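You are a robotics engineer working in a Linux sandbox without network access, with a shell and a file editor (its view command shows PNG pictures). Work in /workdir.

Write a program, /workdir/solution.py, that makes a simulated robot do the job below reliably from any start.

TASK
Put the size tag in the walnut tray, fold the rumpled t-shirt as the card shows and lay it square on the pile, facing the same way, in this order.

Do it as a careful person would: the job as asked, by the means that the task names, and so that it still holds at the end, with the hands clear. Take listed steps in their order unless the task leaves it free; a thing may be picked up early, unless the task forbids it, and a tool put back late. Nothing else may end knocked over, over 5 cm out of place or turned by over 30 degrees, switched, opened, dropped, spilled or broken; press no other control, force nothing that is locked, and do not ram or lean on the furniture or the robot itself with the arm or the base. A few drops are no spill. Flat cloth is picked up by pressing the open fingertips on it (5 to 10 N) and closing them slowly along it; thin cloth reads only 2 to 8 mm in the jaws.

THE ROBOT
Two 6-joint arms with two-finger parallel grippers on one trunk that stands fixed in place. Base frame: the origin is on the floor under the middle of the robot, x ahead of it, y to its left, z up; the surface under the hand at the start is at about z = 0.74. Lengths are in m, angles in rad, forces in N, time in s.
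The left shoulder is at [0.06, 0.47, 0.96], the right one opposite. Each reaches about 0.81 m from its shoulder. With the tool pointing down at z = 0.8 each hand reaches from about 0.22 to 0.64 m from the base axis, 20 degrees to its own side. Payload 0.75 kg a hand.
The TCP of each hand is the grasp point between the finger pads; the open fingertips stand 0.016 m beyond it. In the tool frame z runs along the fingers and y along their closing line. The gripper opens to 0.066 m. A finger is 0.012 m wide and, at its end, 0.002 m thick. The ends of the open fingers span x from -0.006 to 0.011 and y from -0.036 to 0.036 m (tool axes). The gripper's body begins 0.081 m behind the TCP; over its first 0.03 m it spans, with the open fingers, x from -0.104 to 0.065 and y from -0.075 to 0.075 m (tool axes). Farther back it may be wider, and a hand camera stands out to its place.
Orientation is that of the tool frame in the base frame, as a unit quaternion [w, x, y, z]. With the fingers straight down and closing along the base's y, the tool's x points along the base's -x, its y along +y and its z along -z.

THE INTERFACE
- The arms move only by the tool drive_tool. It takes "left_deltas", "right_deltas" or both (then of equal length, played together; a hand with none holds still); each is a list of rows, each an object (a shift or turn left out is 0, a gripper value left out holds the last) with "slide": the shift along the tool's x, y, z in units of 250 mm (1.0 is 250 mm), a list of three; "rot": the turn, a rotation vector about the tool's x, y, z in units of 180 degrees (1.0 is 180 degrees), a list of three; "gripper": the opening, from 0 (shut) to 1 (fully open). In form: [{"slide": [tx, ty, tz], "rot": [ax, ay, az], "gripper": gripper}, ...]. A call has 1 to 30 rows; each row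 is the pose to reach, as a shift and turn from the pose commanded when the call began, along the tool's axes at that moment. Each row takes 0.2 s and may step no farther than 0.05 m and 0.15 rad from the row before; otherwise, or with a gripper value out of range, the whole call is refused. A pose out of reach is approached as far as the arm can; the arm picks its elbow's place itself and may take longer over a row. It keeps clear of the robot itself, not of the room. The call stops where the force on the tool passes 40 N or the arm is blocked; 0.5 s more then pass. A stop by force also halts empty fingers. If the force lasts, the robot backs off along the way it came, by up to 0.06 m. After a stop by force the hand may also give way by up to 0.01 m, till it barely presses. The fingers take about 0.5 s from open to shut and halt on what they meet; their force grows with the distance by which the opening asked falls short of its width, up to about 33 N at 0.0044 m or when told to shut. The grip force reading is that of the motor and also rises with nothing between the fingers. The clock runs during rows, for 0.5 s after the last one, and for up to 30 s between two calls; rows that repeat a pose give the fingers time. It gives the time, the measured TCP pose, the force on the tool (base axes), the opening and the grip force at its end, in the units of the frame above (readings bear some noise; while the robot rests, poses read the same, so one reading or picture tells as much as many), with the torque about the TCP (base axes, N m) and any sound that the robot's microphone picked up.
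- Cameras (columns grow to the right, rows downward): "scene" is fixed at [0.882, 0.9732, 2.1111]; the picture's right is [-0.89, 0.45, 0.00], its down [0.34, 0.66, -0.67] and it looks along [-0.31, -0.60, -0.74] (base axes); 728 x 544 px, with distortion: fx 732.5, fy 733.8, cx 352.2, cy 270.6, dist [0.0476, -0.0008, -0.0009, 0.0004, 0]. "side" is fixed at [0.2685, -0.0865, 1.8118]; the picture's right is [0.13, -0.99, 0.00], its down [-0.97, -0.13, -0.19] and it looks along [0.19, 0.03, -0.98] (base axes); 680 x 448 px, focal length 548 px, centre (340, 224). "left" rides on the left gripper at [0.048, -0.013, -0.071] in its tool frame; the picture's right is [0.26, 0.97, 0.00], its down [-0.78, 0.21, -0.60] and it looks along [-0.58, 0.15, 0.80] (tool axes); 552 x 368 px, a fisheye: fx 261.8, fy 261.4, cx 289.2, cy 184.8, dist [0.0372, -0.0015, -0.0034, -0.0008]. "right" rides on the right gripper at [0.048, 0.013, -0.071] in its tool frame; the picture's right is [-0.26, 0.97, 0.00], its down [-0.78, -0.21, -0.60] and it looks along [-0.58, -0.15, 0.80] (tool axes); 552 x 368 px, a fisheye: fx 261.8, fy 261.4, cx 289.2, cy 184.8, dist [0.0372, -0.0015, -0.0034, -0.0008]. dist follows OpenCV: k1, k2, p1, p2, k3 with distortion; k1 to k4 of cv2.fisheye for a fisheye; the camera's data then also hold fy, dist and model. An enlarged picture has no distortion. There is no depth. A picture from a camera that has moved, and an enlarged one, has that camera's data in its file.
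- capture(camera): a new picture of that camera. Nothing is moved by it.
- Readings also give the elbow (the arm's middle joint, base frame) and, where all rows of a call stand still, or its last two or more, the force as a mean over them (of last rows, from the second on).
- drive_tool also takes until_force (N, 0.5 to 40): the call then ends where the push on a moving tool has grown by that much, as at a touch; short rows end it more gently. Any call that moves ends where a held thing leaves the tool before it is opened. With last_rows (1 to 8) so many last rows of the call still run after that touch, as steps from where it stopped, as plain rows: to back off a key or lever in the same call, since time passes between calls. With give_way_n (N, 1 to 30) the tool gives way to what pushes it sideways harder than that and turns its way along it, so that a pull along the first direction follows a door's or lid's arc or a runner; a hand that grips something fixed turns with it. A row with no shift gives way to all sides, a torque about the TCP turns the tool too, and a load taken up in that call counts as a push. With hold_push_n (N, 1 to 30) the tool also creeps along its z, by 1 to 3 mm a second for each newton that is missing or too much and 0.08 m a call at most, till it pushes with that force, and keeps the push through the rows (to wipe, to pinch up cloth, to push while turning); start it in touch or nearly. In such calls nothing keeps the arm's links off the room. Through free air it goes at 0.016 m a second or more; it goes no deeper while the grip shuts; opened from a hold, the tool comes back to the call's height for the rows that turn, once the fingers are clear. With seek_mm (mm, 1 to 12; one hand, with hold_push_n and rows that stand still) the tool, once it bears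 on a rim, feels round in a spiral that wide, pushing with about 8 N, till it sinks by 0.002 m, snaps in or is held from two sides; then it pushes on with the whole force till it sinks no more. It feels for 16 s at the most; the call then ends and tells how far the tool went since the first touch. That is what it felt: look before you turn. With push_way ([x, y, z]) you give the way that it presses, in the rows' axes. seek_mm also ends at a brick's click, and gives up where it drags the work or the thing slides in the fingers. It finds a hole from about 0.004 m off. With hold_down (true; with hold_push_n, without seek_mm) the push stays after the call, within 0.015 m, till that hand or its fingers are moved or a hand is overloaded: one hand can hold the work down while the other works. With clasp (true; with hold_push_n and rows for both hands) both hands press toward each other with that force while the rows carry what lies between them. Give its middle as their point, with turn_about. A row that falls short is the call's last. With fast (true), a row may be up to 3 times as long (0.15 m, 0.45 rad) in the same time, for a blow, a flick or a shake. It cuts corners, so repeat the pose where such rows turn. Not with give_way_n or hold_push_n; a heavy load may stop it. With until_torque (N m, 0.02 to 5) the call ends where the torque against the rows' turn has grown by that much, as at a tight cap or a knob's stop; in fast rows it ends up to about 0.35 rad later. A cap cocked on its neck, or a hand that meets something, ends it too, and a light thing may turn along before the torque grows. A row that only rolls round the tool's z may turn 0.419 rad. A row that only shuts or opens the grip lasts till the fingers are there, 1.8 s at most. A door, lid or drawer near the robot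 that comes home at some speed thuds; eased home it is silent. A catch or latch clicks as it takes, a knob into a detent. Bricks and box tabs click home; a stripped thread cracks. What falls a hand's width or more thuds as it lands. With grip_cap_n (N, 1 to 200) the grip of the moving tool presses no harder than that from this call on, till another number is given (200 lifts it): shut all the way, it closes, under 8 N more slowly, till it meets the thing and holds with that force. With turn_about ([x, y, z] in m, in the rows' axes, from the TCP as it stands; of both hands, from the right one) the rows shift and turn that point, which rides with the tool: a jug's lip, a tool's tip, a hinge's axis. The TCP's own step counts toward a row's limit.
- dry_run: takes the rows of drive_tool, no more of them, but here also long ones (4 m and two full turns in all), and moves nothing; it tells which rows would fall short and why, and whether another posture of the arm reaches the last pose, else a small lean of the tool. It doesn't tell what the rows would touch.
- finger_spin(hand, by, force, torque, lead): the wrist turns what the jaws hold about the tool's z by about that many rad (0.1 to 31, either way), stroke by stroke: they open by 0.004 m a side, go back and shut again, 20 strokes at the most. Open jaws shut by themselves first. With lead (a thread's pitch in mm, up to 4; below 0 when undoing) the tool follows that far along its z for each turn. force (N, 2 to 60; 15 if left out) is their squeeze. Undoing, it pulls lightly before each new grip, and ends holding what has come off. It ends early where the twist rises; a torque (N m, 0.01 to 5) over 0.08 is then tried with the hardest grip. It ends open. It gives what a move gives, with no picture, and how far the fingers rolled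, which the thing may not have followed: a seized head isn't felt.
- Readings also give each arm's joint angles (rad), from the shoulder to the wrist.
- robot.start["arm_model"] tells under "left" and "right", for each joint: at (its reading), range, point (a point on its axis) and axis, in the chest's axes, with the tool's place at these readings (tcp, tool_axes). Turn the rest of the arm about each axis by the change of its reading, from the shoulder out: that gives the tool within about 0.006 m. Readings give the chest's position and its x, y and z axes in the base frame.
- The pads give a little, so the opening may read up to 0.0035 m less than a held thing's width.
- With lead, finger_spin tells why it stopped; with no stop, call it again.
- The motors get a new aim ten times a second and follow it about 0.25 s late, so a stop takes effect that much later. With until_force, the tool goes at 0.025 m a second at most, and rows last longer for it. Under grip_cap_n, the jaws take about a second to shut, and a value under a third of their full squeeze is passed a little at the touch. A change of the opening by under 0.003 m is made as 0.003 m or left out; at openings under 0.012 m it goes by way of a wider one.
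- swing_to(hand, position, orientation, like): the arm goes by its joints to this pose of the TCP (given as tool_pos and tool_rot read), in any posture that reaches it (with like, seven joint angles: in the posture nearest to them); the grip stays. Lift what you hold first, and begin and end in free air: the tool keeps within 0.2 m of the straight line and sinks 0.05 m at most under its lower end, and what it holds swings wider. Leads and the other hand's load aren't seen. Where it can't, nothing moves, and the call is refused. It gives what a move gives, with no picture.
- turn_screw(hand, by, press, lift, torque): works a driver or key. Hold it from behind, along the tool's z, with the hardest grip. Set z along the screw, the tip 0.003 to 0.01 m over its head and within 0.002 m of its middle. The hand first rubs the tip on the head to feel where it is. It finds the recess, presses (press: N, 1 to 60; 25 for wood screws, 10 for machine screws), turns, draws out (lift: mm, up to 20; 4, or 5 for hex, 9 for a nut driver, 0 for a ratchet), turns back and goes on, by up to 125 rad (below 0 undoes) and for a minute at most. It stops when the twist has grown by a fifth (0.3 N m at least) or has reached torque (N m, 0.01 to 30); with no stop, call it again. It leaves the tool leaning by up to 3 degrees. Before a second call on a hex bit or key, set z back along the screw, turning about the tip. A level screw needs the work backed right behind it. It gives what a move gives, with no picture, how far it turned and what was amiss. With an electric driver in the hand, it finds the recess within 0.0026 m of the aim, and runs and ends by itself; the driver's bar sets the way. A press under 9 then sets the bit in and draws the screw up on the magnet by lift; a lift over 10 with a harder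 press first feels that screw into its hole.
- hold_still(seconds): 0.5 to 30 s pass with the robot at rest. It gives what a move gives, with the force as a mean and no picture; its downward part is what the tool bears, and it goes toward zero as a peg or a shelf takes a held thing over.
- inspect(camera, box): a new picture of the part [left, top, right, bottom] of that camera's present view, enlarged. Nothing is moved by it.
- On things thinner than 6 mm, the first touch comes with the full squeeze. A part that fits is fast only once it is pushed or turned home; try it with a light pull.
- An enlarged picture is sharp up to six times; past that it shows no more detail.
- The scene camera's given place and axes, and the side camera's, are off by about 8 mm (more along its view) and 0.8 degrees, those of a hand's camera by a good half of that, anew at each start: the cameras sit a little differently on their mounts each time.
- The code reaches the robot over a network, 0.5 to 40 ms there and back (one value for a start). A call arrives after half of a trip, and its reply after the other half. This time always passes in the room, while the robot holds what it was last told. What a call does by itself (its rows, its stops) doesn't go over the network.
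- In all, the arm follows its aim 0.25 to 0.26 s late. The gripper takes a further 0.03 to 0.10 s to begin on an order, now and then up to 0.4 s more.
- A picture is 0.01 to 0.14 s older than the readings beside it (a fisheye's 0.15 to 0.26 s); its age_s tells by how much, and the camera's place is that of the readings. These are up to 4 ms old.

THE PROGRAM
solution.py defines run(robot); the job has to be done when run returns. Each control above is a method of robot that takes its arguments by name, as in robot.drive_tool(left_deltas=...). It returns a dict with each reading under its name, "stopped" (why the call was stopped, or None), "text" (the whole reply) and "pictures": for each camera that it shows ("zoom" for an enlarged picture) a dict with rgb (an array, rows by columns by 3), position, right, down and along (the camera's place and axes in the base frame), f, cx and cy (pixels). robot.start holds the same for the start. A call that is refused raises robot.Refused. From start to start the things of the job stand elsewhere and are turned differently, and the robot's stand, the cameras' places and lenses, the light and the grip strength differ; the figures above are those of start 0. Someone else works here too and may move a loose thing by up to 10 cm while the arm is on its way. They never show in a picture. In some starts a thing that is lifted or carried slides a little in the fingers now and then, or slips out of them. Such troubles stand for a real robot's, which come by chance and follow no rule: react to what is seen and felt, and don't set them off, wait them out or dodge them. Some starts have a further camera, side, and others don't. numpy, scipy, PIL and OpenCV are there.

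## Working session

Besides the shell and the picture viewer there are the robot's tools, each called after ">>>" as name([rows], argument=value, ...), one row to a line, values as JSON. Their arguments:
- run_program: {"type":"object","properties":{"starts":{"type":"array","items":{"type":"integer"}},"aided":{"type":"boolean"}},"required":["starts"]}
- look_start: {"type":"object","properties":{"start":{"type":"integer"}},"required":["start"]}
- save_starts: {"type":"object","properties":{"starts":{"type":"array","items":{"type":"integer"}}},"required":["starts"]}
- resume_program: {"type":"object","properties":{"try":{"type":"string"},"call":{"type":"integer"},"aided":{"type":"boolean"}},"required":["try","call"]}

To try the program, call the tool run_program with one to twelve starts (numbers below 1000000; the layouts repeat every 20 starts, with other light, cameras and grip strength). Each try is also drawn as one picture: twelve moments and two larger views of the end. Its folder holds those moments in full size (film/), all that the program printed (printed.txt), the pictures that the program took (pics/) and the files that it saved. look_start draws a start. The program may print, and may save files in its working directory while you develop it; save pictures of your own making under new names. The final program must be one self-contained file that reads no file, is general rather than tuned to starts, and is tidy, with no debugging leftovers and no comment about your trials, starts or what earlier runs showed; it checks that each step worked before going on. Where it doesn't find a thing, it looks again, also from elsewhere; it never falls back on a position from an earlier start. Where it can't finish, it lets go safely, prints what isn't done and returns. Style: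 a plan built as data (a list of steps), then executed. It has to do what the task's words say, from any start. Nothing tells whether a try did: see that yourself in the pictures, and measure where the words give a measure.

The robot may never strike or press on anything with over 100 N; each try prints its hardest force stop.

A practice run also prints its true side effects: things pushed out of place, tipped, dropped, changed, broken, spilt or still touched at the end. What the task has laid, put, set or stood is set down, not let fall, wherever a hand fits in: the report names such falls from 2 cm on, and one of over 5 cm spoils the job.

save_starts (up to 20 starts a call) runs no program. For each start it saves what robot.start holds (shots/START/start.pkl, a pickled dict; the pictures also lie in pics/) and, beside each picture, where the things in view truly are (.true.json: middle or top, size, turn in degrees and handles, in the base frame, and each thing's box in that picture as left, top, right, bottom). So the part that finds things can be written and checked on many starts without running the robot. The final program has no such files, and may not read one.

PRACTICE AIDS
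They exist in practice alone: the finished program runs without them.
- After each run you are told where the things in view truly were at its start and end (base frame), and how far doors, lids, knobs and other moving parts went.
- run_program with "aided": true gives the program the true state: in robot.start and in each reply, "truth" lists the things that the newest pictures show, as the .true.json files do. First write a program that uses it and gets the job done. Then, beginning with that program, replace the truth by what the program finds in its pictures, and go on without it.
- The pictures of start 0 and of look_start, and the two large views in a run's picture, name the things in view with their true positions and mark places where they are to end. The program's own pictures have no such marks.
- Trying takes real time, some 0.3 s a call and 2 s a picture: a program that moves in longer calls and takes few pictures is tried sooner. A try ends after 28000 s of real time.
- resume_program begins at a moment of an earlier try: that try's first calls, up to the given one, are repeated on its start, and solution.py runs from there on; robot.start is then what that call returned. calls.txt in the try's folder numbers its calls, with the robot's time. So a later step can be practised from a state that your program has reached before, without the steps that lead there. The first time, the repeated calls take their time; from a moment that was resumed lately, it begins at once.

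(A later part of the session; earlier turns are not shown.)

```bash
cd /workdir; cat dev/parts/30_map.py dev/parts/35_find.py dev/parts/40_body.py dev/parts/50_cloth.py
```

```text
# ---------------------------------------------------------------- the table from above


class Eye:
    """What is known of one hand camera: its free field, and the table's colour in its pictures."""

    def __init__(self, views):
        self.field = clear_field(views)
        patch = Grid((0.32, 0.6), (-0.6, 0.6), 0.01)
        samples = []
        for view in views:
            colour, seen = patch.sample(view, self.tints(view), TABLE, self.field)
            colour = colour[seen > 0.6]
            samples.append(colour[colour[:, 2] > np.percentile(colour[:, 2], 40)] if len(colour) else colour)
        self.table = np.median(np.vstack(samples), axis=0)

    @staticmethod
    def tints(view):
        """Per pixel, as logarithms: green over red, blue over green, and brightness."""
        red, green, blue = np.moveaxis(np.log(cv2.GaussianBlur(view.rgb.astype(np.float32), (0, 0), 0.7) + 8), 2, 0)
        return np.dstack([green - red, blue - green, (red + green + blue) / 3])


class Grid:
    """Square cells over a part of the table; rows run along x, columns along y."""

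    def __init__(self, xs, ys, cell=0.002):
        self.cell, self.origin = cell, vec(xs[0], ys[0])
        self.xy = np.dstack(np.meshgrid(np.arange(*xs, cell), np.arange(*ys, cell), indexing="ij"))

    @classmethod
    def around(cls, xy, radius, cell=0.002):
        return cls((xy[0] - radius, xy[0] + radius), (xy[1] - radius, xy[1] + radius), cell)

    def sample(self, view, image, z, field):
        """An image laid on the plane at height z, and how steeply each cell is seen (0: not at all)."""
        points = np.dstack([self.xy, np.full(self.xy.shape[:2], z)])
        u, v = np.moveaxis(view.pixels(points).astype(np.float32), 2, 0)
        inside = cv2.remap(field.astype(np.float32), u, v, cv2.INTER_LINEAR) > 0.99
        return cv2.remap(image, u, v, cv2.INTER_LINEAR), inside * unit(view.arm.camera(view)[0] - points)[..., 2]

    def read(self, layer, points):
        index = np.moveaxis((np.asarray(points) - self.origin) / self.cell, -1, 0)
        return ndimage.map_coordinates(layer.astype(np.float32), index.reshape(2, -1), order=1, mode="nearest").reshape(index.shape[1:])

    def opened(self, mask, radius):
        size = 2 * int(round(radius / self.cell)) + 1
        disc = cv2.getStructuringElement(cv2.MORPH_ELLIPSE, (size, size))
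        return cv2.morphologyEx(mask.astype(np.uint8), cv2.MORPH_OPEN, disc) > 0

    def distance(self, mask):
        """Signed distance to a mask's outline, positive outside."""
        outside, inside = ndimage.distance_transform_edt(~mask), ndimage.distance_transform_edt(mask)
        return np.where(mask, 0.5 - inside, outside - 0.5) * self.cell

    def blobs(self, mask, least=0.0):
        """The mask's connected parts of at least that area, largest first, their holes filled."""
        labels, count = ndimage.label(mask)
        areas = np.bincount(labels.ravel(), minlength=count + 1)[1:] * self.cell**2
        return [ndimage.binary_fill_holes(labels == i + 1) for i in np.argsort(-areas) if areas[i] >= least]

    def outline(self, mask):
        contours, _ = cv2.findContours(mask.astype(np.uint8), cv2.RETR_EXTERNAL, cv2.CHAIN_APPROX_NONE)
        return max(contours, key=len)[:, 0, ::-1] * self.cell + self.origin

    def area(self, mask):
        return mask.sum() * self.cell**2


class Chart:
    """Several views laid on one plane. Colours are given against the table's."""

    def __init__(self, grid, views, eyes, z):
        self.grid, layers, steep = grid, [], []
        for view in views:
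            eye = eyes[view.hand]
            layer, seen = grid.sample(view, eye.tints(view), z, eye.field)
            layers.append(layer - eye.table)
            steep.append(np.where(seen > 0.5, seen, 0))
        layers, steep = np.array(layers), np.array(steep)
        weights = steep**12
        self.seen = steep.max(0) > 0
        self.green, self.blue, self.light = np.moveaxis((layers * weights[..., None]).sum(0) / (weights.sum(0)[..., None] + 1e-12), 2, 0)
        self.least_green = np.where(steep > 0, layers[..., 0], np.inf).min(0)
        self.cloth = self.seen & (self.green > 0.24)
        self.footprint = self.seen & (self.least_green > 0.18)


# ---------------------------------------------------------------- finding things


class Box:
    """A rectangle on the table: its middle, the heading of its length, and its length and width."""

    def __init__(self, middle, angle, size):
        self.middle, self.angle, self.size = np.asarray(middle, float), float(angle), np.asarray(size, float)

    @classmethod
    def about(cls, points):
        middle, size, degrees = cv2.minAreaRect(np.float32(points))
        angle = np.radians(degrees) + (np.pi / 2 if size[0] < size[1] else 0)
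        return cls(middle, wrap(angle, np.pi), sorted(size, reverse=True))

    @property
    def axes(self):
        return np.array([way(self.angle), way(self.angle + np.pi / 2)])

    def local(self, points):
        return (np.asarray(points) - self.middle) @ self.axes.T

    def world(self, along, across):
        return self.middle + np.stack(np.broadcast_arrays(along, across), -1) @ self.axes

    def distance(self, points):
        """Signed distance to the outline, positive outside."""
        beyond = np.abs(self.local(points)) - self.size / 2
        return np.linalg.norm(np.maximum(beyond, 0), axis=-1) + np.minimum(beyond.max(-1), 0)

    def fitted(self, outline, give=0.003):
        """This box drawn onto an outline, heedless of rounded corners and bits that stick out."""
        start = np.r_[self.middle, self.angle, self.size]
        x = least_squares(lambda x: Box(x[:2], x[2], x[3:]).distance(outline), start, loss="cauchy", f_scale=give).x
        return Box(x[:2], x[2], x[3:])


def commonest(values, width):
    values = np.asarray(values)
    near = np.abs(values[:, None] - values) < width
    return float(np.median(values[near[near.sum(1).argmax()]]))


def find_tray(chart):
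    """The dark reddish square."""
    grid = chart.grid
    wood = chart.seen & (chart.green < -0.09) & (chart.light < -0.35)
    for blob in grid.blobs(grid.opened(ndimage.binary_fill_holes(wood), 0.012), 0.006):
        box = Box.about(grid.outline(blob))
        if 0.1 < box.size[1] and box.size[0] < 0.17 and grid.area(blob) > 0.75 * box.size.prod():
            return box.fitted(grid.outline(blob))
    return None


def find_pile(chart):
    """The green rectangle with a light print on it, its heading towards the collar."""
    grid = chart.grid
    found = []
    for blob in grid.blobs(grid.opened(chart.cloth, 0.002), 0.02):
        outline = grid.outline(blob)
        box = Box.about(outline).fitted(outline)
        found.append((grid.area(blob & ~chart.cloth) - 0.1 * np.abs(box.distance(outline)).mean(), box, outline))
    if not found:
        return None
    _, box, outline = max(found, key=lambda f: f[0])
    along, across = box.local(outline).T
    ends = [(along * end > 0.35 * box.size[0]) & (np.abs(across) < 0.42 * box.size[1]) for end in (1, -1)]
    waviness = [np.std(along[end] - np.polyval(np.polyfit(across[end], along[end], 1), across[end])) for end in ends]
    return box if waviness[0] >= waviness[1] else Box(box.middle, wrap(box.angle + np.pi), box.size)


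def find_tag(chart, within):
    """The light wooden oblong with dark lettering, somewhere in a mask."""
    grid = chart.grid
    wood = np.clip((-chart.blue - chart.green) / 0.08, -1, 1) * (chart.green < 0.1) - (chart.green >= 0.1)
    score = np.where(chart.seen, wood, 0).astype(np.float32)
    reach = int(0.07 / grid.cell)
    offsets = np.dstack(np.mgrid[-reach : reach + 1, -reach : reach + 1]) * grid.cell
    best = (-np.inf, None)
    for angle in np.arange(0, np.pi, np.pi / 60):
        distance = Box((0, 0), angle, TAG_SIZE[:2]).distance(offsets)
        inside, ring = distance < 0, (distance > 0.002) & (distance < 0.012)
        match = cv2.filter2D(score, -1, np.float32(inside / inside.sum() - ring / ring.sum()), borderType=cv2.BORDER_REPLICATE)
        match = np.where(within, match, -np.inf)
        index = np.unravel_index(match.argmax(), match.shape)
        if match[index] > best[0]:
            best = (match[index], Box(grid.xy[index], wrap(angle, np.pi), TAG_SIZE[:2]))
    return best


def find_tips(grid, mask, arm=0.035):
    """The sharp corners of a mask's outline: place, the heading into the cloth, and their angle."""
    outline = ndimage.gaussian_filter1d(grid.outline(mask), 1.0, axis=0, mode="wrap")
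    steps = int(arm / grid.cell / 1.1)
    before, after = unit(np.roll(outline, steps, 0) - outline), unit(np.roll(outline, -steps, 0) - outline)
    inward = unit(before + after)
    angle = np.arccos(np.clip((before * after).sum(1), -1, 1))
    angle[grid.read(mask, outline + 0.01 * inward) < 0.5] = np.pi
    sharpest = (angle == ndimage.minimum_filter1d(angle, 2 * steps + 1, mode="wrap")) & (angle < 2.2)
    return [(outline[i], heading(inward[i]), angle[i]) for i in np.nonzero(sharpest)[0]]


# ---------------------------------------------------------------- moving


class Body:
    """Moves both hands through true poses, clear of each other and of the room, and takes their pictures."""

    LEANS = np.mgrid[-22:23, -22:23].reshape(2, -1).T * 0.06
    LEANS = np.pad(LEANS[np.argsort(np.linalg.norm(LEANS, axis=1))], ((0, 0), (4, 0)))

    def __init__(self, robot):
        self.robot, self.state = robot, robot.start
        self.arms = {hand: Arm(hand) for hand in HANDS}
        self.asked = {hand: self.reading(hand) for hand in HANDS}
        self.grips = {hand: 1.0 for hand in HANDS}
        self.unsure = set()
        self.room = {"stand": (Box((-0.2, 0), 0, (0.77, 2)), 0.835), "table": (Box((0, 0), 0, (4, 4)), TABLE)}

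    def reading(self, hand):
        return np.array(self.state[hand + "_tool_pos"], float), from_quaternion(self.state[hand + "_tool_rot"])

    def pose(self, hand):
        return self.arms[hand].true_pose(*self.reading(hand))

    def aim(self, hand):
        return self.arms[hand].true_pose(*self.asked[hand])

    def opening(self, hand):
        return self.state[hand + "_opening"]

    def view(self, hand):
        return View(hand, self.arms[hand], self.robot.capture(camera=hand)["pictures"][hand], *self.reading(hand))

    def clear(self, poses, grip):
        middles, radii = hand_balls(poses, grip)
        gaps = [np.hypot(np.maximum(box.distance(middles[..., :2]), 0), np.maximum(middles[..., 2] - top, 0)) for box, top in self.room.values()]
        return (np.min(gaps, axis=0) > radii + 0.003).all(-1)

    def fits(self, hand, poses, grip):
        return self.arms[hand].reaches(poses) & self.clear(poses, grip)

    def eased(self, hand, pose, grip):
        """The pose with the least further lean that brings it within reach and clear of the room, or None."""
        for leans in np.split(self.LEANS, [1, 120, 600]):
            good = self.fits(hand, pose + leans, grip)
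            if good.any():
                return pose + leans[good.argmax()]
        return None

    def move(self, ways, grip=None, step=0.045, rest=0):
        """Takes each hand through its poses, all in step. False if the robot stopped on the way."""
        width = max(self.grips[hand] for hand in ways) if grip is None else grip
        rows, last = [], {hand: self.aim(hand) for hand in ways}
        for goals in zip(*ways.values()):
            goals = dict(zip(ways, goals))
            rows += [self._settled(wanted, width) for wanted in self._between(last, goals, step)]
            last = goals
        return self._drive(rows + rows[-1:] * rest, grip)

    def nudge(self, poses, step=0.007):
        """A short, slow move straight to these poses, for working in touch."""
        return self._drive(self._between({hand: self.aim(hand) for hand in poses}, poses, step), None)

    def set_grip(self, hands, grip):
        return self._drive([{hand: self.aim(hand) for hand in hands}], grip)

    def _settled(self, wanted, grip):
        """The wanted poses, leaning as far as reach, the room and the other hand make it needful."""
        poses = {hand: wanted[hand] if hand in wanted else self.aim(hand) for hand in HANDS}
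        across = np.r_[np.zeros(4), unit(poses["right"][:2] - poses["left"][:2])]
        for lean in np.arange(0, 0.9, 0.06):
            poses.update({hand: self.eased(hand, pose + SIGN[hand] * lean * across, grip) for hand, pose in wanted.items()})
            if any(pose is None for pose in poses.values()):
                break
            if hands_gap(poses["left"], poses["right"], grip) > 0.008:
                return {hand: poses[hand] for hand in wanted}
        raise Failed("no room or reach for " + " and ".join(f"the {h} hand at {np.round(p[:3], 2)}" for h, p in wanted.items()))

    @staticmethod
    def _between(start, end, step):
        spans = {hand: end[hand] - start[hand] for hand in end}
        count = max(max(np.linalg.norm(s[:3]) / step, np.linalg.norm(s[3:]) / 0.13) for s in spans.values())
        count = max(1, int(np.ceil(count)))
        return [{hand: start[hand] + i / count * span for hand, span in spans.items()} for i in range(1, count + 1)]

    def _drive(self, rows, grip):
        """Sends rows of true poses, split where a step would be too long for the robot."""
        path = [{hand: self.asked[hand] for hand in rows[0]}]
        for row in rows:
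            start, end = path[-1], {hand: self.arms[hand].frame_to_ask(pose) for hand, pose in row.items()}
            hops = {hand: (end[hand][0] - pos, rotvec_of(rot.T @ end[hand][1])) for hand, (pos, rot) in start.items()}
            count = 1 + int(max(max(np.linalg.norm(d) / 0.0495, np.linalg.norm(r) / 0.149) for d, r in hops.values()))
            for part in np.arange(1, count + 1) / count:
                path.append({h: (start[h][0] + part * d, start[h][1] @ turn(part * r)) for h, (d, r) in hops.items()})
        return all(self._call(path[i : i + 30], grip) for i in range(1, len(path), 30))

    def _call(self, path, grip):
        calls = {}
        for hand in path[0]:
            pos, rot = self.asked[hand]
            frames = [row[hand] for row in path]
            deltas = [{"slide": (rot.T @ (p - pos) / 0.25).tolist(), "rot": (rotvec_of(rot.T @ r) / np.pi).tolist()} for p, r in frames]
            calls[hand + "_deltas"] = deltas if grip is None else [dict(delta, gripper=float(grip)) for delta in deltas]
            self.grips[hand] = self.grips[hand] if grip is None else grip
        self.state = self.robot.drive_tool(**calls)
        astray = any(np.linalg.norm(self.reading(hand)[0] - pos) > 0.035 for hand, (pos, _) in path[-1].items())
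        if self.state["stopped"] or astray:
            self.asked.update({hand: self.reading(hand) for hand in path[-1]})
            self.unsure.update(path[-1])
            return False
        self.asked.update(path[-1])
        return True

    def realign(self):
        """After a stop, makes the robot's commanded pose the one that is reckoned with here."""
        while self.unsure:
            hand = self.unsure.pop()
            pos, rot = self.asked[hand]
            quaternion = np.roll(Rotation.from_matrix(rot).as_quat(), 1)
            like = list(self.state[hand + "_joint angles"])
            self.state = self.robot.swing_to(hand=hand, position=pos.tolist(), orientation=quaternion.tolist(), like=like)


def mirrored(hand, x, y, z, yaw, lean, middle=0.0):
    """A pose given for the left hand, or its mirror image about y = middle for the right one."""
    s = SIGN[hand]
    return pose_at((x, middle + s * y), z, s * yaw, lean * way(s * yaw))


SURVEY = [
    (0.28, 0.14, 1.03, -0.4, -0.15),
    (0.40, 0.15, 1.08, -0.9, 0.0),
    (0.52, 0.14, 1.02, -0.5, 0.45),
    (0.40, 0.17, 0.95, -1.2, 0.1),
    (0.46, 0.30, 1.03, -0.9, 0.0),
    (0.44, 0.44, 1.08, 0.0, -0.05),
    (0.33, 0.36, 0.96, 0.3, 0.0),
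    (0.26, 0.44, 1.08, -0.1, -0.25),
    (0.30, 0.28, 1.10, -0.7, -0.35),
]


# ---------------------------------------------------------------- handling cloth


def level_poses(body, hand, xy, z, ridge, grip):
    """Poses with both fingertips on a surface about xy, and how far each is from upright and from closing across ridge."""
    bearing = body.arms[hand].bearing(xy)
    yaw, lean = (a.ravel() for a in np.meshgrid(bearing + np.arange(-1.7, 1.71, 0.1), np.arange(-0.4, 0.9, 0.04)))
    ahead = np.c_[np.cos(yaw), np.sin(yaw)]
    height = z + 0.016 * np.cos(lean) + 0.006 * np.abs(np.sin(lean))
    poses = np.c_[xy - 0.016 * np.sin(lean)[:, None] * ahead, height, yaw, lean[:, None] * ahead]
    good = body.fits(hand, poses, grip) & body.arms[hand].reaches(shifted(poses, -0.012 * UP))
    cost = np.abs(wrap(yaw - ridge, np.pi)) + 0.5 * np.abs(lean - 0.06) + 0.1 * np.abs(yaw - bearing)
    return poses[good], cost[good]


def pinch_poses(body, spots, z, grip):
    """The best poses for pinching at each hand's spot (place, heading of the ridge to be raised), or None."""
    options = {hand: level_poses(body, hand, xy, z, ridge, grip) for hand, (xy, ridge) in spots.items()}
    if any(len(cost) == 0 for _, cost in options.values()):
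        return None
    if len(spots) == 1:
        return {hand: poses[cost.argmin()] for hand, (poses, cost) in options.items()}
    (left, left_cost), (right, right_cost) = options["left"], options["right"]
    order = np.argsort(left_cost[:, None] ** 2 + right_cost**2, axis=None)[:60000]
    for chunk in np.array_split(order, 1 + len(order) // 1500):
        i, j = np.divmod(chunk, len(right))
        good = hands_gap(left[i], right[j], grip) > 0.016
        if good.any():
            return {"left": left[i[good.argmax()]], "right": right[j[good.argmax()]]}
    return None


def press_down(body, poses, grip):
    """Lowers the open fingertips from just above their poses until each hand bears on the surface."""
    body.move({h: [shifted(p, 0.04 * UP), shifted(p, 0.024 * UP), shifted(p, 0.008 * UP)] for h, p in poses.items()}, grip)
    goals = {h: shifted(p, body.aim(h)[:3] - body.pose(h)[:3] - 0.002 * UP) for h, p in poses.items()}
    for _ in range(4):
        before = {h: body.pose(h)[2] - body.aim(h)[2] for h in goals}
        if not body.nudge(goals):
            return
        lag = {h: body.pose(h)[2] - body.aim(h)[2] - before[h] for h in goals}
        TRACE("press", {h: (body.pose(h)[:3] - poses[h][:3], round(float(lag[h]), 4), body.state[h + "_force"]) for h in goals})
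        goals = {h: shifted(body.aim(h), -0.004 * UP) for h in goals if lag[h] < 0.0028}
        if not goals:
            return


def pinch(body, spots, z=TABLE, grip=0.5, over=0.86):
    """Pinches the cloth at each hand's spot. True if every hand then holds some."""
    poses = pinch_poses(body, spots, z, grip)
    if poses is None:
        raise Failed("the cloth lies out of reach")
    TRACE("poses", poses)
    body.move({h: [raised(p, over)] for h, p in poses.items()}, grip)
    press_down(body, poses, grip)
    for _ in range(3):
        if body.set_grip(list(spots), 0.0) and all(body.opening(h) < 0.02 for h in spots):
            break
    TRACE("pinch", body.state["clock"], {h: (body.opening(h), body.pose(h)[:3] - poses[h][:3]) for h in spots})
    return holding(body, spots)


def holding(body, hands):
    return all(body.opening(h) > 0.0007 for h in hands)


def let_go(body, hands, grip=0.45):
    body.set_grip(hands, grip)
    ways = {}
    for hand in hands:
        back = shifted(body.aim(hand), -0.03 * frame_of(body.aim(hand))[1][:, 2])
        ways[hand] = [back, shifted(back, 0.08 * UP)]
    body.move(ways)


def TRACE(*a):
    pass
```

```bash
cd /workdir; cat dev/devkit.py; cat solution.py
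```

```text
import os, builtins, pickle, time, numpy as np
import core as C
from core import *
np.set_printoptions(precision=4,suppress=True,linewidth=220)
_log=None
def log(*a):
    global _log
    if _log is None: _log=open('log.txt','w')
    builtins.print(*a,file=_log); _log.flush()
def startno(): return int(os.getcwd().split('start')[-1].split('_')[0])
def things(tr):
    T={}
    for t in (tr['things'] if isinstance(tr,dict) else tr or []):
        if 'top' in t: continue
        n=t['name']; T['shirt' if n.startswith('rumpled') else ('top' if t['centre'][2]>0.76 else 'bottom') if n.startswith('folded') else n]=t
    return T
class Spy:
    """wraps the robot: keeps the newest truth and logs stops"""
    def __init__(s,r): s.r=r; s.start=r.start; s.Refused=r.Refused; s.T=things(r.start.get('truth'))
    def __getattr__(s,n):
        f=getattr(s.r,n)
        def g(**k):
            o=f(**k); s.T.update(things(o.get('truth')))
            if o.get('stopped'): log('  STOPPED',n,o['clock'],o['stopped'])
            if n=='drive_tool':
                extra=[l for l in o['text'].split('\n') if l and not l.startswith(('left_','right_','chest','clock','left joints','right joints','stopped','stops so far','truth'))]
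                if extra: log('  note',o['clock'],str(extra)[:300])
            return o
        return g
def save(name,obj): pickle.dump(obj,open(name+'.pkl','wb'))
def guarded(f):
    def run(robot):
        import traceback
        T0=time.time()
        try: f(Spy(robot))
        except Exception: log('CRASH',traceback.format_exc()); builtins.print('CRASH')
        log('real',round(time.time()-T0))
    return run
C.TRACE=log
LOOK=[(0.33,0.16,1.09,-1.65,-0.2),(0.45,0.15,1.09,-1.55,0.2)]
def perp(d): return vec(-d[1],d[0])
class X:
    """experiment bench"""
    def __init__(s,r):
        s.r=r; s.b=Body(r); s.n=0; s.y0=0.0
    def survey(s):
        b=s.b; V=[]
        for row in SURVEY:
            b.move({h:[mirrored(h,*row)] for h in HANDS},grip=1,rest=1); V+=[b.view(h) for h in HANDS]
        s.eyes={h:Eye([v for v in V if v.hand==h]) for h in HANDS}
        P=calibrate(V,{h:s.eyes[h].field for h in HANDS}); save('cal',(V,dict(s.r.T),P)); s.V=V
        g=Grid((0.12,0.9),(-0.72,0.6),0.003); ch=Chart(g,V,s.eyes,0.742); s.pile=find_pile(ch); b.room['pile']=(s.pile,0.785)
        bare=ch.seen&(np.abs(ch.blue)<0.1)&(np.abs(ch.green)<0.1); col=np.abs(g.xy[0,:,1])<0.3
        s.edge=g.xy[np.argmax(bare[:,col].mean(1)>0.7),0,0]; log('edge',s.edge,'t',b.state['clock'])
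    def cloth(s,V,z=0.744,foot=False):
        g=Grid((0.14,0.82),(s.y0-0.4,s.y0+0.4)); ch=Chart(g,V,s.eyes,z)
        return g,g.blobs(g.opened((ch.footprint if foot else ch.cloth)&(s.pile.distance(g.xy)>0.008),0.002))[0]
    def look(s,name,poses=LOOK,z=0.744):
        b=s.b; V=[]; rows=poses if b.aim('left')[0]+b.aim('right')[0]<0.8 else poses[::-1]
        for row in rows:
            if not b.move({h:[mirrored(h,*row,s.y0)] for h in HANDS},grip=1,rest=1): b.move({h:[mirrored(h,*row,s.y0)] for h in HANDS},grip=1,rest=1)
            if b.unsure: log('realign',{h:b.pose(h)-b.aim(h) for h in HANDS}); b.realign(); log('   after',{h:b.pose(h)-b.aim(h) for h in HANDS})
            V+=[b.view(h) for h in HANDS]
        s.n+=1; t=s.r.T.get('shirt'); save(f'look{s.n}_{name}',(V,dict(s.r.T))); s.V=V
        if t: log('==',name,'t',b.state['clock'],'own',t['own_corners'],'neck',t['neck'],'open',t['lies_open'],'top',t['top_z'])
        s.g,s.m=s.cloth(V,z); s.o=s.g.outline(s.m)
    def marks(s):
        t=s.r.T['shirt']; oc=np.array(t['own_corners'])[:,:2]; n=np.array(t['neck'][:2]); hem=(oc[0]+oc[1])/2
        return oc,n,Box(hem,heading(n-hem),(1,1))
    def hang(s,end,angle,w,L,z=TABLE,yaw=None,lean=0.3,drag=0.0,endlean=None,first=None):
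        """lifts what both hands hold and lays it down; the hands' line is across angle, they travel along d=way(angle)*sign(L)"""
        b=s.b; d=way(angle)*np.sign(L); L=abs(L); n=way(angle+np.pi/2); W={}
        rows=[(0.9*L+drag,L+0.06),(0.9*L+drag,L-0.01),(0.68*L+drag*0.7,0.62*L+0.01),(0.29*L,0.19*L+0.012),(0.146*L,0.035),(0,0.018)]
        mid=np.mean([b.aim(h)[:2] for h in HANDS],0); top=end-rows[0][0]*d; half=(mid+top)/2; half[0]=max(half[0],0.34)
        a0=heading(b.aim('left')[:2]-b.aim('right')[:2])-np.pi/2; a0=angle+wrap(a0-angle); w0=np.linalg.norm(b.aim('left')[:2]-b.aim('right')[:2])/2
        for h in HANDS:
            k=SIGN[h]; p=b.aim(h); yw=p[3]+angle-a0 if yaw is None else angle-k*yaw; ln=-k*n*lean; be=b.arms[h].bearing(end+k*w*n); yw=be+np.clip(yw-be,-1.1,1.1)
            W[h]=[raised(p,0.83)]
            for f,xy,zz in ((0.5,(mid+half)/2,0.74+0.6*L+0.03),(1,half,z+L+0.06)):
                a=a0+f*(angle-a0); W[h].append(pose_at(xy+k*(w0+f*(w-w0))*way(a+np.pi/2),max(zz,0.84),p[3]+f*(yw-p[3]),p[4:]+f*(lean*-k*way(a+np.pi/2)-p[4:])))
            W[h]+=[pose_at(end-back*d+k*w*n,z+up,yw,ln-(0 if endlean is None else endlean*d*max(0,1-back/(0.6*L)))) for back,up in rows]
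        ok=b.move(W); log('hung',ok,[b.opening(h) for h in HANDS],{h:b.pose(h)-W[h][-1] for h in HANDS})
    def tips(s):
        g,m=s.cloth(s.V,foot=True); return [t for t in find_tips(g,m) if t[2]<1.8]
    def pair_of(s,tips): return max(((l,r) for l in tips for r in tips if l[0][1]-r[0][1]>0.08),key=lambda p:p[0][0][1]-p[1][0][1]-1.5*(p[0][0][0]+p[1][0][0]))
    def pass1(s,xh):
        l,r=s.pair_of(s.tips()); pinch(s.b,{h:(t[0]+0.012*way(t[1]),t[1]) for h,t in zip(HANDS,(l,r))},grip=0.55,over=0.88)
        s.hang(vec(xh,s.y0),0,0.155,-0.41,yaw=0.8); let_go(s.b,HANDS)
    def pass1_horn(s):
        tips=s.tips(); oc,n,F=s.marks(); A=min(tips,key=lambda t:np.linalg.norm(t[0]-oc[1])); H=min(tips,key=lambda t:np.linalg.norm(t[0]-n)); log('A,H',A,H)
        pinch(s.b,{h:(t[0]+0.011*way(t[1]),t[1]) for h,t in zip(HANDS,(H,A))},grip=0.45,over=0.9)
        s.hang(vec(0.6,s.y0+0.05),0,0.17,0.36,yaw=0.6); let_go(s.b,HANDS)
    def side_pass(s):
        oc,n,F=s.marks(); pinch(s.b,{'left':(oc[2]+F.axes.T@[-0.008,-0.014],F.angle-1.3),'right':(oc[1]+F.axes.T@[0.012,-0.012],F.angle-0.8)})
        s.hang(vec(0.6,s.y0+0.04),0,0.155,0.36,yaw=0.6); let_go(s.b,HANDS)
    def shoulders(s,xh,a):
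        b=s.b; oc,n,F=s.marks(); F=Box(n,F.angle,(1,1)); L=F.local(s.g.xy[s.m]); sp={}; back=[]
        for h in HANDS:
            top=L[:,0]>-0.12; ac=min(a,(L[top,1]*SIGN[h]).max()-0.02); al=L[np.abs(L[:,1]-SIGN[h]*ac)<0.003,0].max()-0.015
            sp[h]=(F.world(al,SIGN[h]*ac),F.angle-1.9*SIGN[h]); back.append((al,ac))
        al,ac=np.array(back).T; w=(np.hypot(ac,0.6*al).mean()); log('shoulder',al,ac,w); pinch(b,sp)
        s.hang(vec(xh+0.41+al.mean()*0.8,s.y0),0,w,0.41+al.mean()*0.6,yaw=0.9,lean=0.2,drag=0.025); let_go(b,HANDS)
    def hem_pass(s,xh,away,corners=True,f=0.0925):
        b=s.b; oc,n,F=s.marks(); c=oc[[0,1]] if away else oc[[1,0]]; sp={}
        for h,p,q in zip(HANDS,c,c[::-1]):
            near=s.g.xy[s.m&(np.linalg.norm(s.g.xy-p,axis=2)<0.04)]; u=unit(near.mean(0)-p); sp[h]=(p+0.016*u,heading(u))
        pinch(b,sp,grip=0.45); k=1 if away else -1
        s.hang(vec(xh-0.014*k,s.y0),0,0.142,0.41*k,yaw=0.8,drag=0.015)
        if corners:
            W={h:[np.r_[xh-0.018*k,s.y0+SIGN[h]*(0.103+0.039*np.cos(t)),0.76+0.035*np.sin(t),b.aim(h)[3:]] for t in np.linspace(0,np.pi,5)[1:]] for h in HANDS}
            b.move(W,step=0.025); log('corners',{h:b.pose(h)-W[h][-1] for h in HANDS})
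        let_go(b,HANDS,0.4)
    def frame(s):
        oc,n,F=s.marks(); L=F.local(s.o); F=Box(F.world(np.percentile(L[np.abs(L[:,1])<0.06,0],15),0),F.angle,(1,1)); return F
    def arc(s,h,to,height,z=0.764,n=6):
        a=s.b.aim(h); p=s.b.pose(h)[:2]
        return [pose_at(p+(to-p)*(1-np.cos(t))/2,0.757+(z-0.757)*t/np.pi+height*np.sin(t),a[3],a[4:]) for t in np.linspace(0,np.pi,n+1)[1:]]
    def sleeve_spot(s,F,k,where):
        L=F.local(s.o)*[1,k]; up=L[L[:,0]>0.2]
        if where=='tip': return up[np.argmax(up[:,1]+0.3*up[:,0])]+[-0.008,-0.016]
        return vec(where,L[np.abs(L[:,0]-where)<0.004,1].max()-0.014)
    def park(s,h): s.b.move({h:[mirrored(h,0.42,0.26,0.93,-0.8,0.1,s.y0)]})
    def sleeves(s,where,f=0.0925):
        b=s.b; F=s.frame()
        for h in HANDS:
            k=SIGN[F.axes[1,1]>0 and h or HANDS[h=='left']]; p=s.sleeve_spot(F,k,where); log('sleeve',h,p)
            pinch(b,{h:(F.world(p[0],k*p[1]),F.angle-0.3*k)},grip=0.45); y=2*f+0.012-(p[1]-0.015)
            W={h:s.arc(h,F.world(p[0],k*y),0.35*(p[1]-y))}; b.move(W,step=0.035); log('laid',b.pose(h)-W[h][-1],b.opening(h)); let_go(b,[h],0.4); s.park(h)
    def side(s,F,h,f=0.0925):
        b=s.b; k=SIGN[h]; o=HANDS[h=='left']; L=F.local(s.o)*[1,k]; corner=L[np.argmax(L[:,1]-L[:,0])]
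        P={o:corner+[0.02,-0.011],h:s.sleeve_spot(F,k,0.3)}; log('side',h,P)
        pinch(b,{n:(F.world(p[0],k*p[1]),F.angle) for n,p in P.items()},grip=0.42); W={}
        for n,p in P.items():
            y=2*f+0.012-(p[1]-0.014); W[n]=s.arc(n,F.world(p[0],k*y),max(0.035,0.35*(p[1]-y)))
        b.move(W,step=0.035); log('laid',{n:b.pose(n)-W[n][-1] for n in W},[b.opening(n) for n in W]); let_go(b,HANDS,0.4)
    def strip(s):
        oc,n,F=s.marks(); B=Box(s.g.xy[s.m].mean(0),F.angle,(0.4,0.185)).fitted(s.o); return B
    def hem(s,total=0.212,sweep=0.015):
        b=s.b; B=s.strip(); L=B.local(s.o); lo=-B.size[0]/2; hi=L[:,0].max(); log('strip',B.middle,np.degrees(B.angle),B.size,hi-lo)
        k=np.sign(B.axes[1,1]); w=0.068
        for inset in (0.014,0.022,0.03,0.04):
            sp={h:(B.world(lo+inset,k*SIGN[h]*w),B.angle+np.pi/2) for h in HANDS}
            if pinch_poses(b,sp,TABLE,0.45): break
        pinch(b,sp,grip=0.45); end=2*(hi-total)-lo-0.014-(inset+0.015)
        W={h:s.arc(h,B.world(end,k*SIGN[h]*w),0.115,0.772,8) for h in HANDS}
        b.move(W,step=0.04); log('laid',inset,{n:b.pose(n)-W[n][-1] for n in W},[b.opening(n) for n in W])
        b.set_grip(HANDS,0.3); b.move({h:[shifted(b.aim(h),np.r_[sweep*B.axes[0],0.004])] for h in HANDS}); let_go(b,HANDS,0.3)
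    def packet(s):
        oc,n,F=s.marks(); c=s.g.xy[s.m].mean(0); B=Box(c,heading(n-c),(0.21,0.185)).fitted(s.o); log('packet',B.middle,np.degrees(B.angle),B.size,np.ptp(B.local(s.o),axis=0)); return B
    def turn(s,end,angle,sign,swap=False,inset=0.008,grip=0.55):
        b=s.b; B=s.packet(); w=B.size[1]/2-0.02; P=[B.world(-B.size[0]/2+inset,k*w) for k in (1,-1)]
        P.sort(key=lambda p:p[0] if swap else -p[1]); pinch(b,{h:(p,B.angle+np.pi/2) for h,p in zip(HANDS,P)},grip=grip,over=0.87)
        s.hang(np.array(end),angle,w+0.002,0.21*sign,drag=0.025,endlean=0.45,lean=0.4); let_go(b,HANDS,0.4)
    def single(s,mode):
        b=s.b; B=s.packet(); t=s.r.T['top']; c=np.array(t['centre'][:2]); Q=Box(c,np.radians(t['yaw_deg'] if 'yaw_deg' in t else np.degrees(s.pile.angle)-90)+np.pi/2,(0.229,0.189)); Q=Box(c,s.pile.angle,(0.229,0.189)); h='right'; b.room.pop('pile')
        b.move({'left':[mirrored('left',0.4,0.3,1.05,-1.2,0.2)]})
        if mode=='lift':
            pinch(b,{h:(B.world(-B.size[0]/2+0.008,0),B.angle+np.pi/2)},grip=0.55); a=b.aim(h); yw=a[3]+wrap(Q.angle-B.angle)
            W=[raised(a,0.85),pose_at(B.middle,1.03,a[3])]+[pose_at(Q.world(al,0),0.782+up,yw) for al,up in ((0.1,0.26),(0.1,0.2),(0.05,0.14),(-0.045,0.052),(-0.075,0.035),(-0.105,0.02))]
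        else:
            loc=vec(0,-1) if mode=='side' else vec(1,-1); p=loc*(B.size/2-0.012); pinch(b,{h:(B.world(*p),B.angle+(0 if mode=='side' else 0.8))},grip=0.55); a=b.aim(h); yw=a[3]+wrap(Q.angle-B.angle); e=Q.world(*p); u=unit(e-a[:2])
            W=[pose_at(a[:2]+0.03*u,0.82,a[3],a[4:]),pose_at(a[:2]+0.07*u,0.845,a[3],a[4:]),pose_at(e-0.06*u,0.845,yw),pose_at(e,0.802,yw)]
        b.move({h:W},step=0.035); let_go(b,[h],0.4); V=[]
        for d in ((-0.1,0.02,0.0),(0.0,-0.05,1.2)):
            b.move({h:[pose_at(c+d[:2],1.06,d[2])]},grip=1,rest=1); V.append(b.view(h))
        s.n+=1; save(f'pile{s.n}_{mode}',(V,dict(s.r.T)))
    def pile_truth(s,name):
        b=s.b; c=np.array(s.r.T['top']['centre'][:2]); b.move({'right':[pose_at(c+[-0.08,-0.03],1.02,0.3)]},grip=1,rest=1); v=b.view('right'); s.n+=1; save(f'pile{s.n}_{name}',([v],dict(s.r.T)))
        T=s.r.T; log(name,b.state['clock'],{k:(T[k]['centre'],turned(T[k])) for k in ('top','bottom','size tag')}); return Box(T['bottom']['centre'][:2],np.radians(turned(T['bottom']))+np.pi/2,(0.222,0.185))
    def push(s,B,side,shift,spin=0.0,lean=0.3,z=0.009):
        b=s.b; h='right'; nrm=-vec(*side)@B.axes; depth=np.abs(side)@B.size/2; u=unit(shift); c=B.middle-u*depth/(u@nrm); face=heading(nrm); ln=lean*nrm
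        if abs(wrap(face-b.arms[h].bearing(c)))>2.5: face=wrap(face+np.pi); ln=ln*0
        tips=lambda p,zz,f=0: pose_at(p-0.016*ln,TABLE+0.016+zz,face+f*spin,ln)
        b.move({h:[tips(c-0.04*nrm,0.1),tips(c-0.035*nrm,0.03),tips(c-0.03*nrm,z)]},grip=1); err=b.aim(h)[:3]-b.pose(h)[:3]; log(' err',err)
        rot=lambda f: turn(UP*spin*f)[:2,:2]
        W=[shifted(tips(B.middle+f*np.array(shift)+rot(f)@(c-0.006*nrm-B.middle),z,f),err*[0,0,1]) for f in np.linspace(0,1,5)]
        b.move({h:W},step=0.025); log(' pushed to',B.middle+shift,np.degrees(B.angle+spin)-90,b.pose(h)-b.aim(h),b.state['right_force'])
        a=b.aim(h); b.move({h:[shifted(a,-0.025*nrm),raised(shifted(a,-0.03*nrm),0.88)]})
    def press_drag(s,xy,z,shift,depth):
        b=s.b; h='right'; P=pinch_poses(b,{h:(xy,1.57)},z,1); b.move({h:[raised(P[h],0.88)]},grip=1); press_down(b,P,1); a=shifted(b.aim(h),-depth*UP)
        b.nudge({h:a}); log(' force',b.state['right_force']); b.move({h:[shifted(a,shift)]},step=0.02); log(' dragged',shift,b.pose(h)-b.aim(h),b.state['right_force']); b.move({h:[raised(b.aim(h),0.9)]})
def turned(t): return [v for k,v in t.items() if 'deg' in k or 'turn' in k or 'yaw' in k][0]
import sys; sys.path.insert(0,'/workdir/dev')
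from devkit import *
@guarded
def run(r):
    K=startno(); x=X(r); x.survey(); x.y0=0.03 if K%20==11 else 0.0; xh=max(0.26,x.edge+0.015)
    plan={8:'F1 lift',28:'F2 side',48:'N1 corner',13:'F1 side',33:'F2 lift',53:'N2 lift',9:'F1 corner',29:'N1 side',11:'N1 lift',31:'N2 side',16:'P a',2:'P b'}[K]; log(plan); kind,mode=plan.split()
    if kind=='P':
        x.b.room.pop('pile'); x.b.move({'left':[mirrored('left',0.4,0.4,1.05,0,0)]}); B=x.pile_truth('start'); ln=0.3 if mode=='a' else 0.0
        d=(0.14 if K==16 else 0.05)
        x.push(B,(0,-1),B.axes.T@[-0.3*d,d],lean=ln); B=x.pile_truth('left')
        x.push(B,(1,0),B.axes.T@[-0.05,0],lean=ln); B=x.pile_truth('near')
        x.push(B,(0,1),B.axes.T@[0.03,-0.1],spin=0.2,lean=0.3); B=x.pile_truth('right+spin')
        x.push(B,(-1,0),B.axes.T@[0.04,0],lean=0.15); B=x.pile_truth('far')
        x.press_drag(B.world(0.06,0.0),0.779,vec(0,0.05),0.002); B=x.pile_truth('drag')
        x.push(B,(0,-1),B.axes.T@[-0.03,0.04],lean=0.3); B=x.pile_truth('slant')
        return
    if kind[0]=='F':
        x.pass1(xh+0.02); x.look('pass1'); x.shoulders(xh,0.125); x.look('shoulders')
        if kind=='F1': x.hem_pass(xh,False); x.look('hempass'); x.sleeves('tip' if K!=13 else 0.285); x.look('strip')
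        else: F=x.frame(); x.side(F,'left'); x.side(F,'right'); x.look('strip')
        x.hem(); x.look('hem',z=0.752)
        x.turn((0.43,x.y0+0.0),-np.pi/2,1); x.look('turn1',z=0.752); x.turn((xh+0.03,x.y0),0,-1,swap=True); x.look('turn2',z=0.752)
    else:
        if kind=='N1': x.pass1_horn(); x.look('horn')
        else: x.pass1(xh+0.02); x.look('pass1'); x.side_pass(); x.look('sidepass')
        x.hem_pass(min(0.69,x.edge+0.44),True); x.look('hempass'); x.sleeves('tip' if K%40<20 else 0.285); x.look('strip')
        x.hem(); x.look('hem',z=0.752); x.turn((xh+0.03,x.y0),0,-1); x.look('turn',z=0.752)
    x.single(mode)
```

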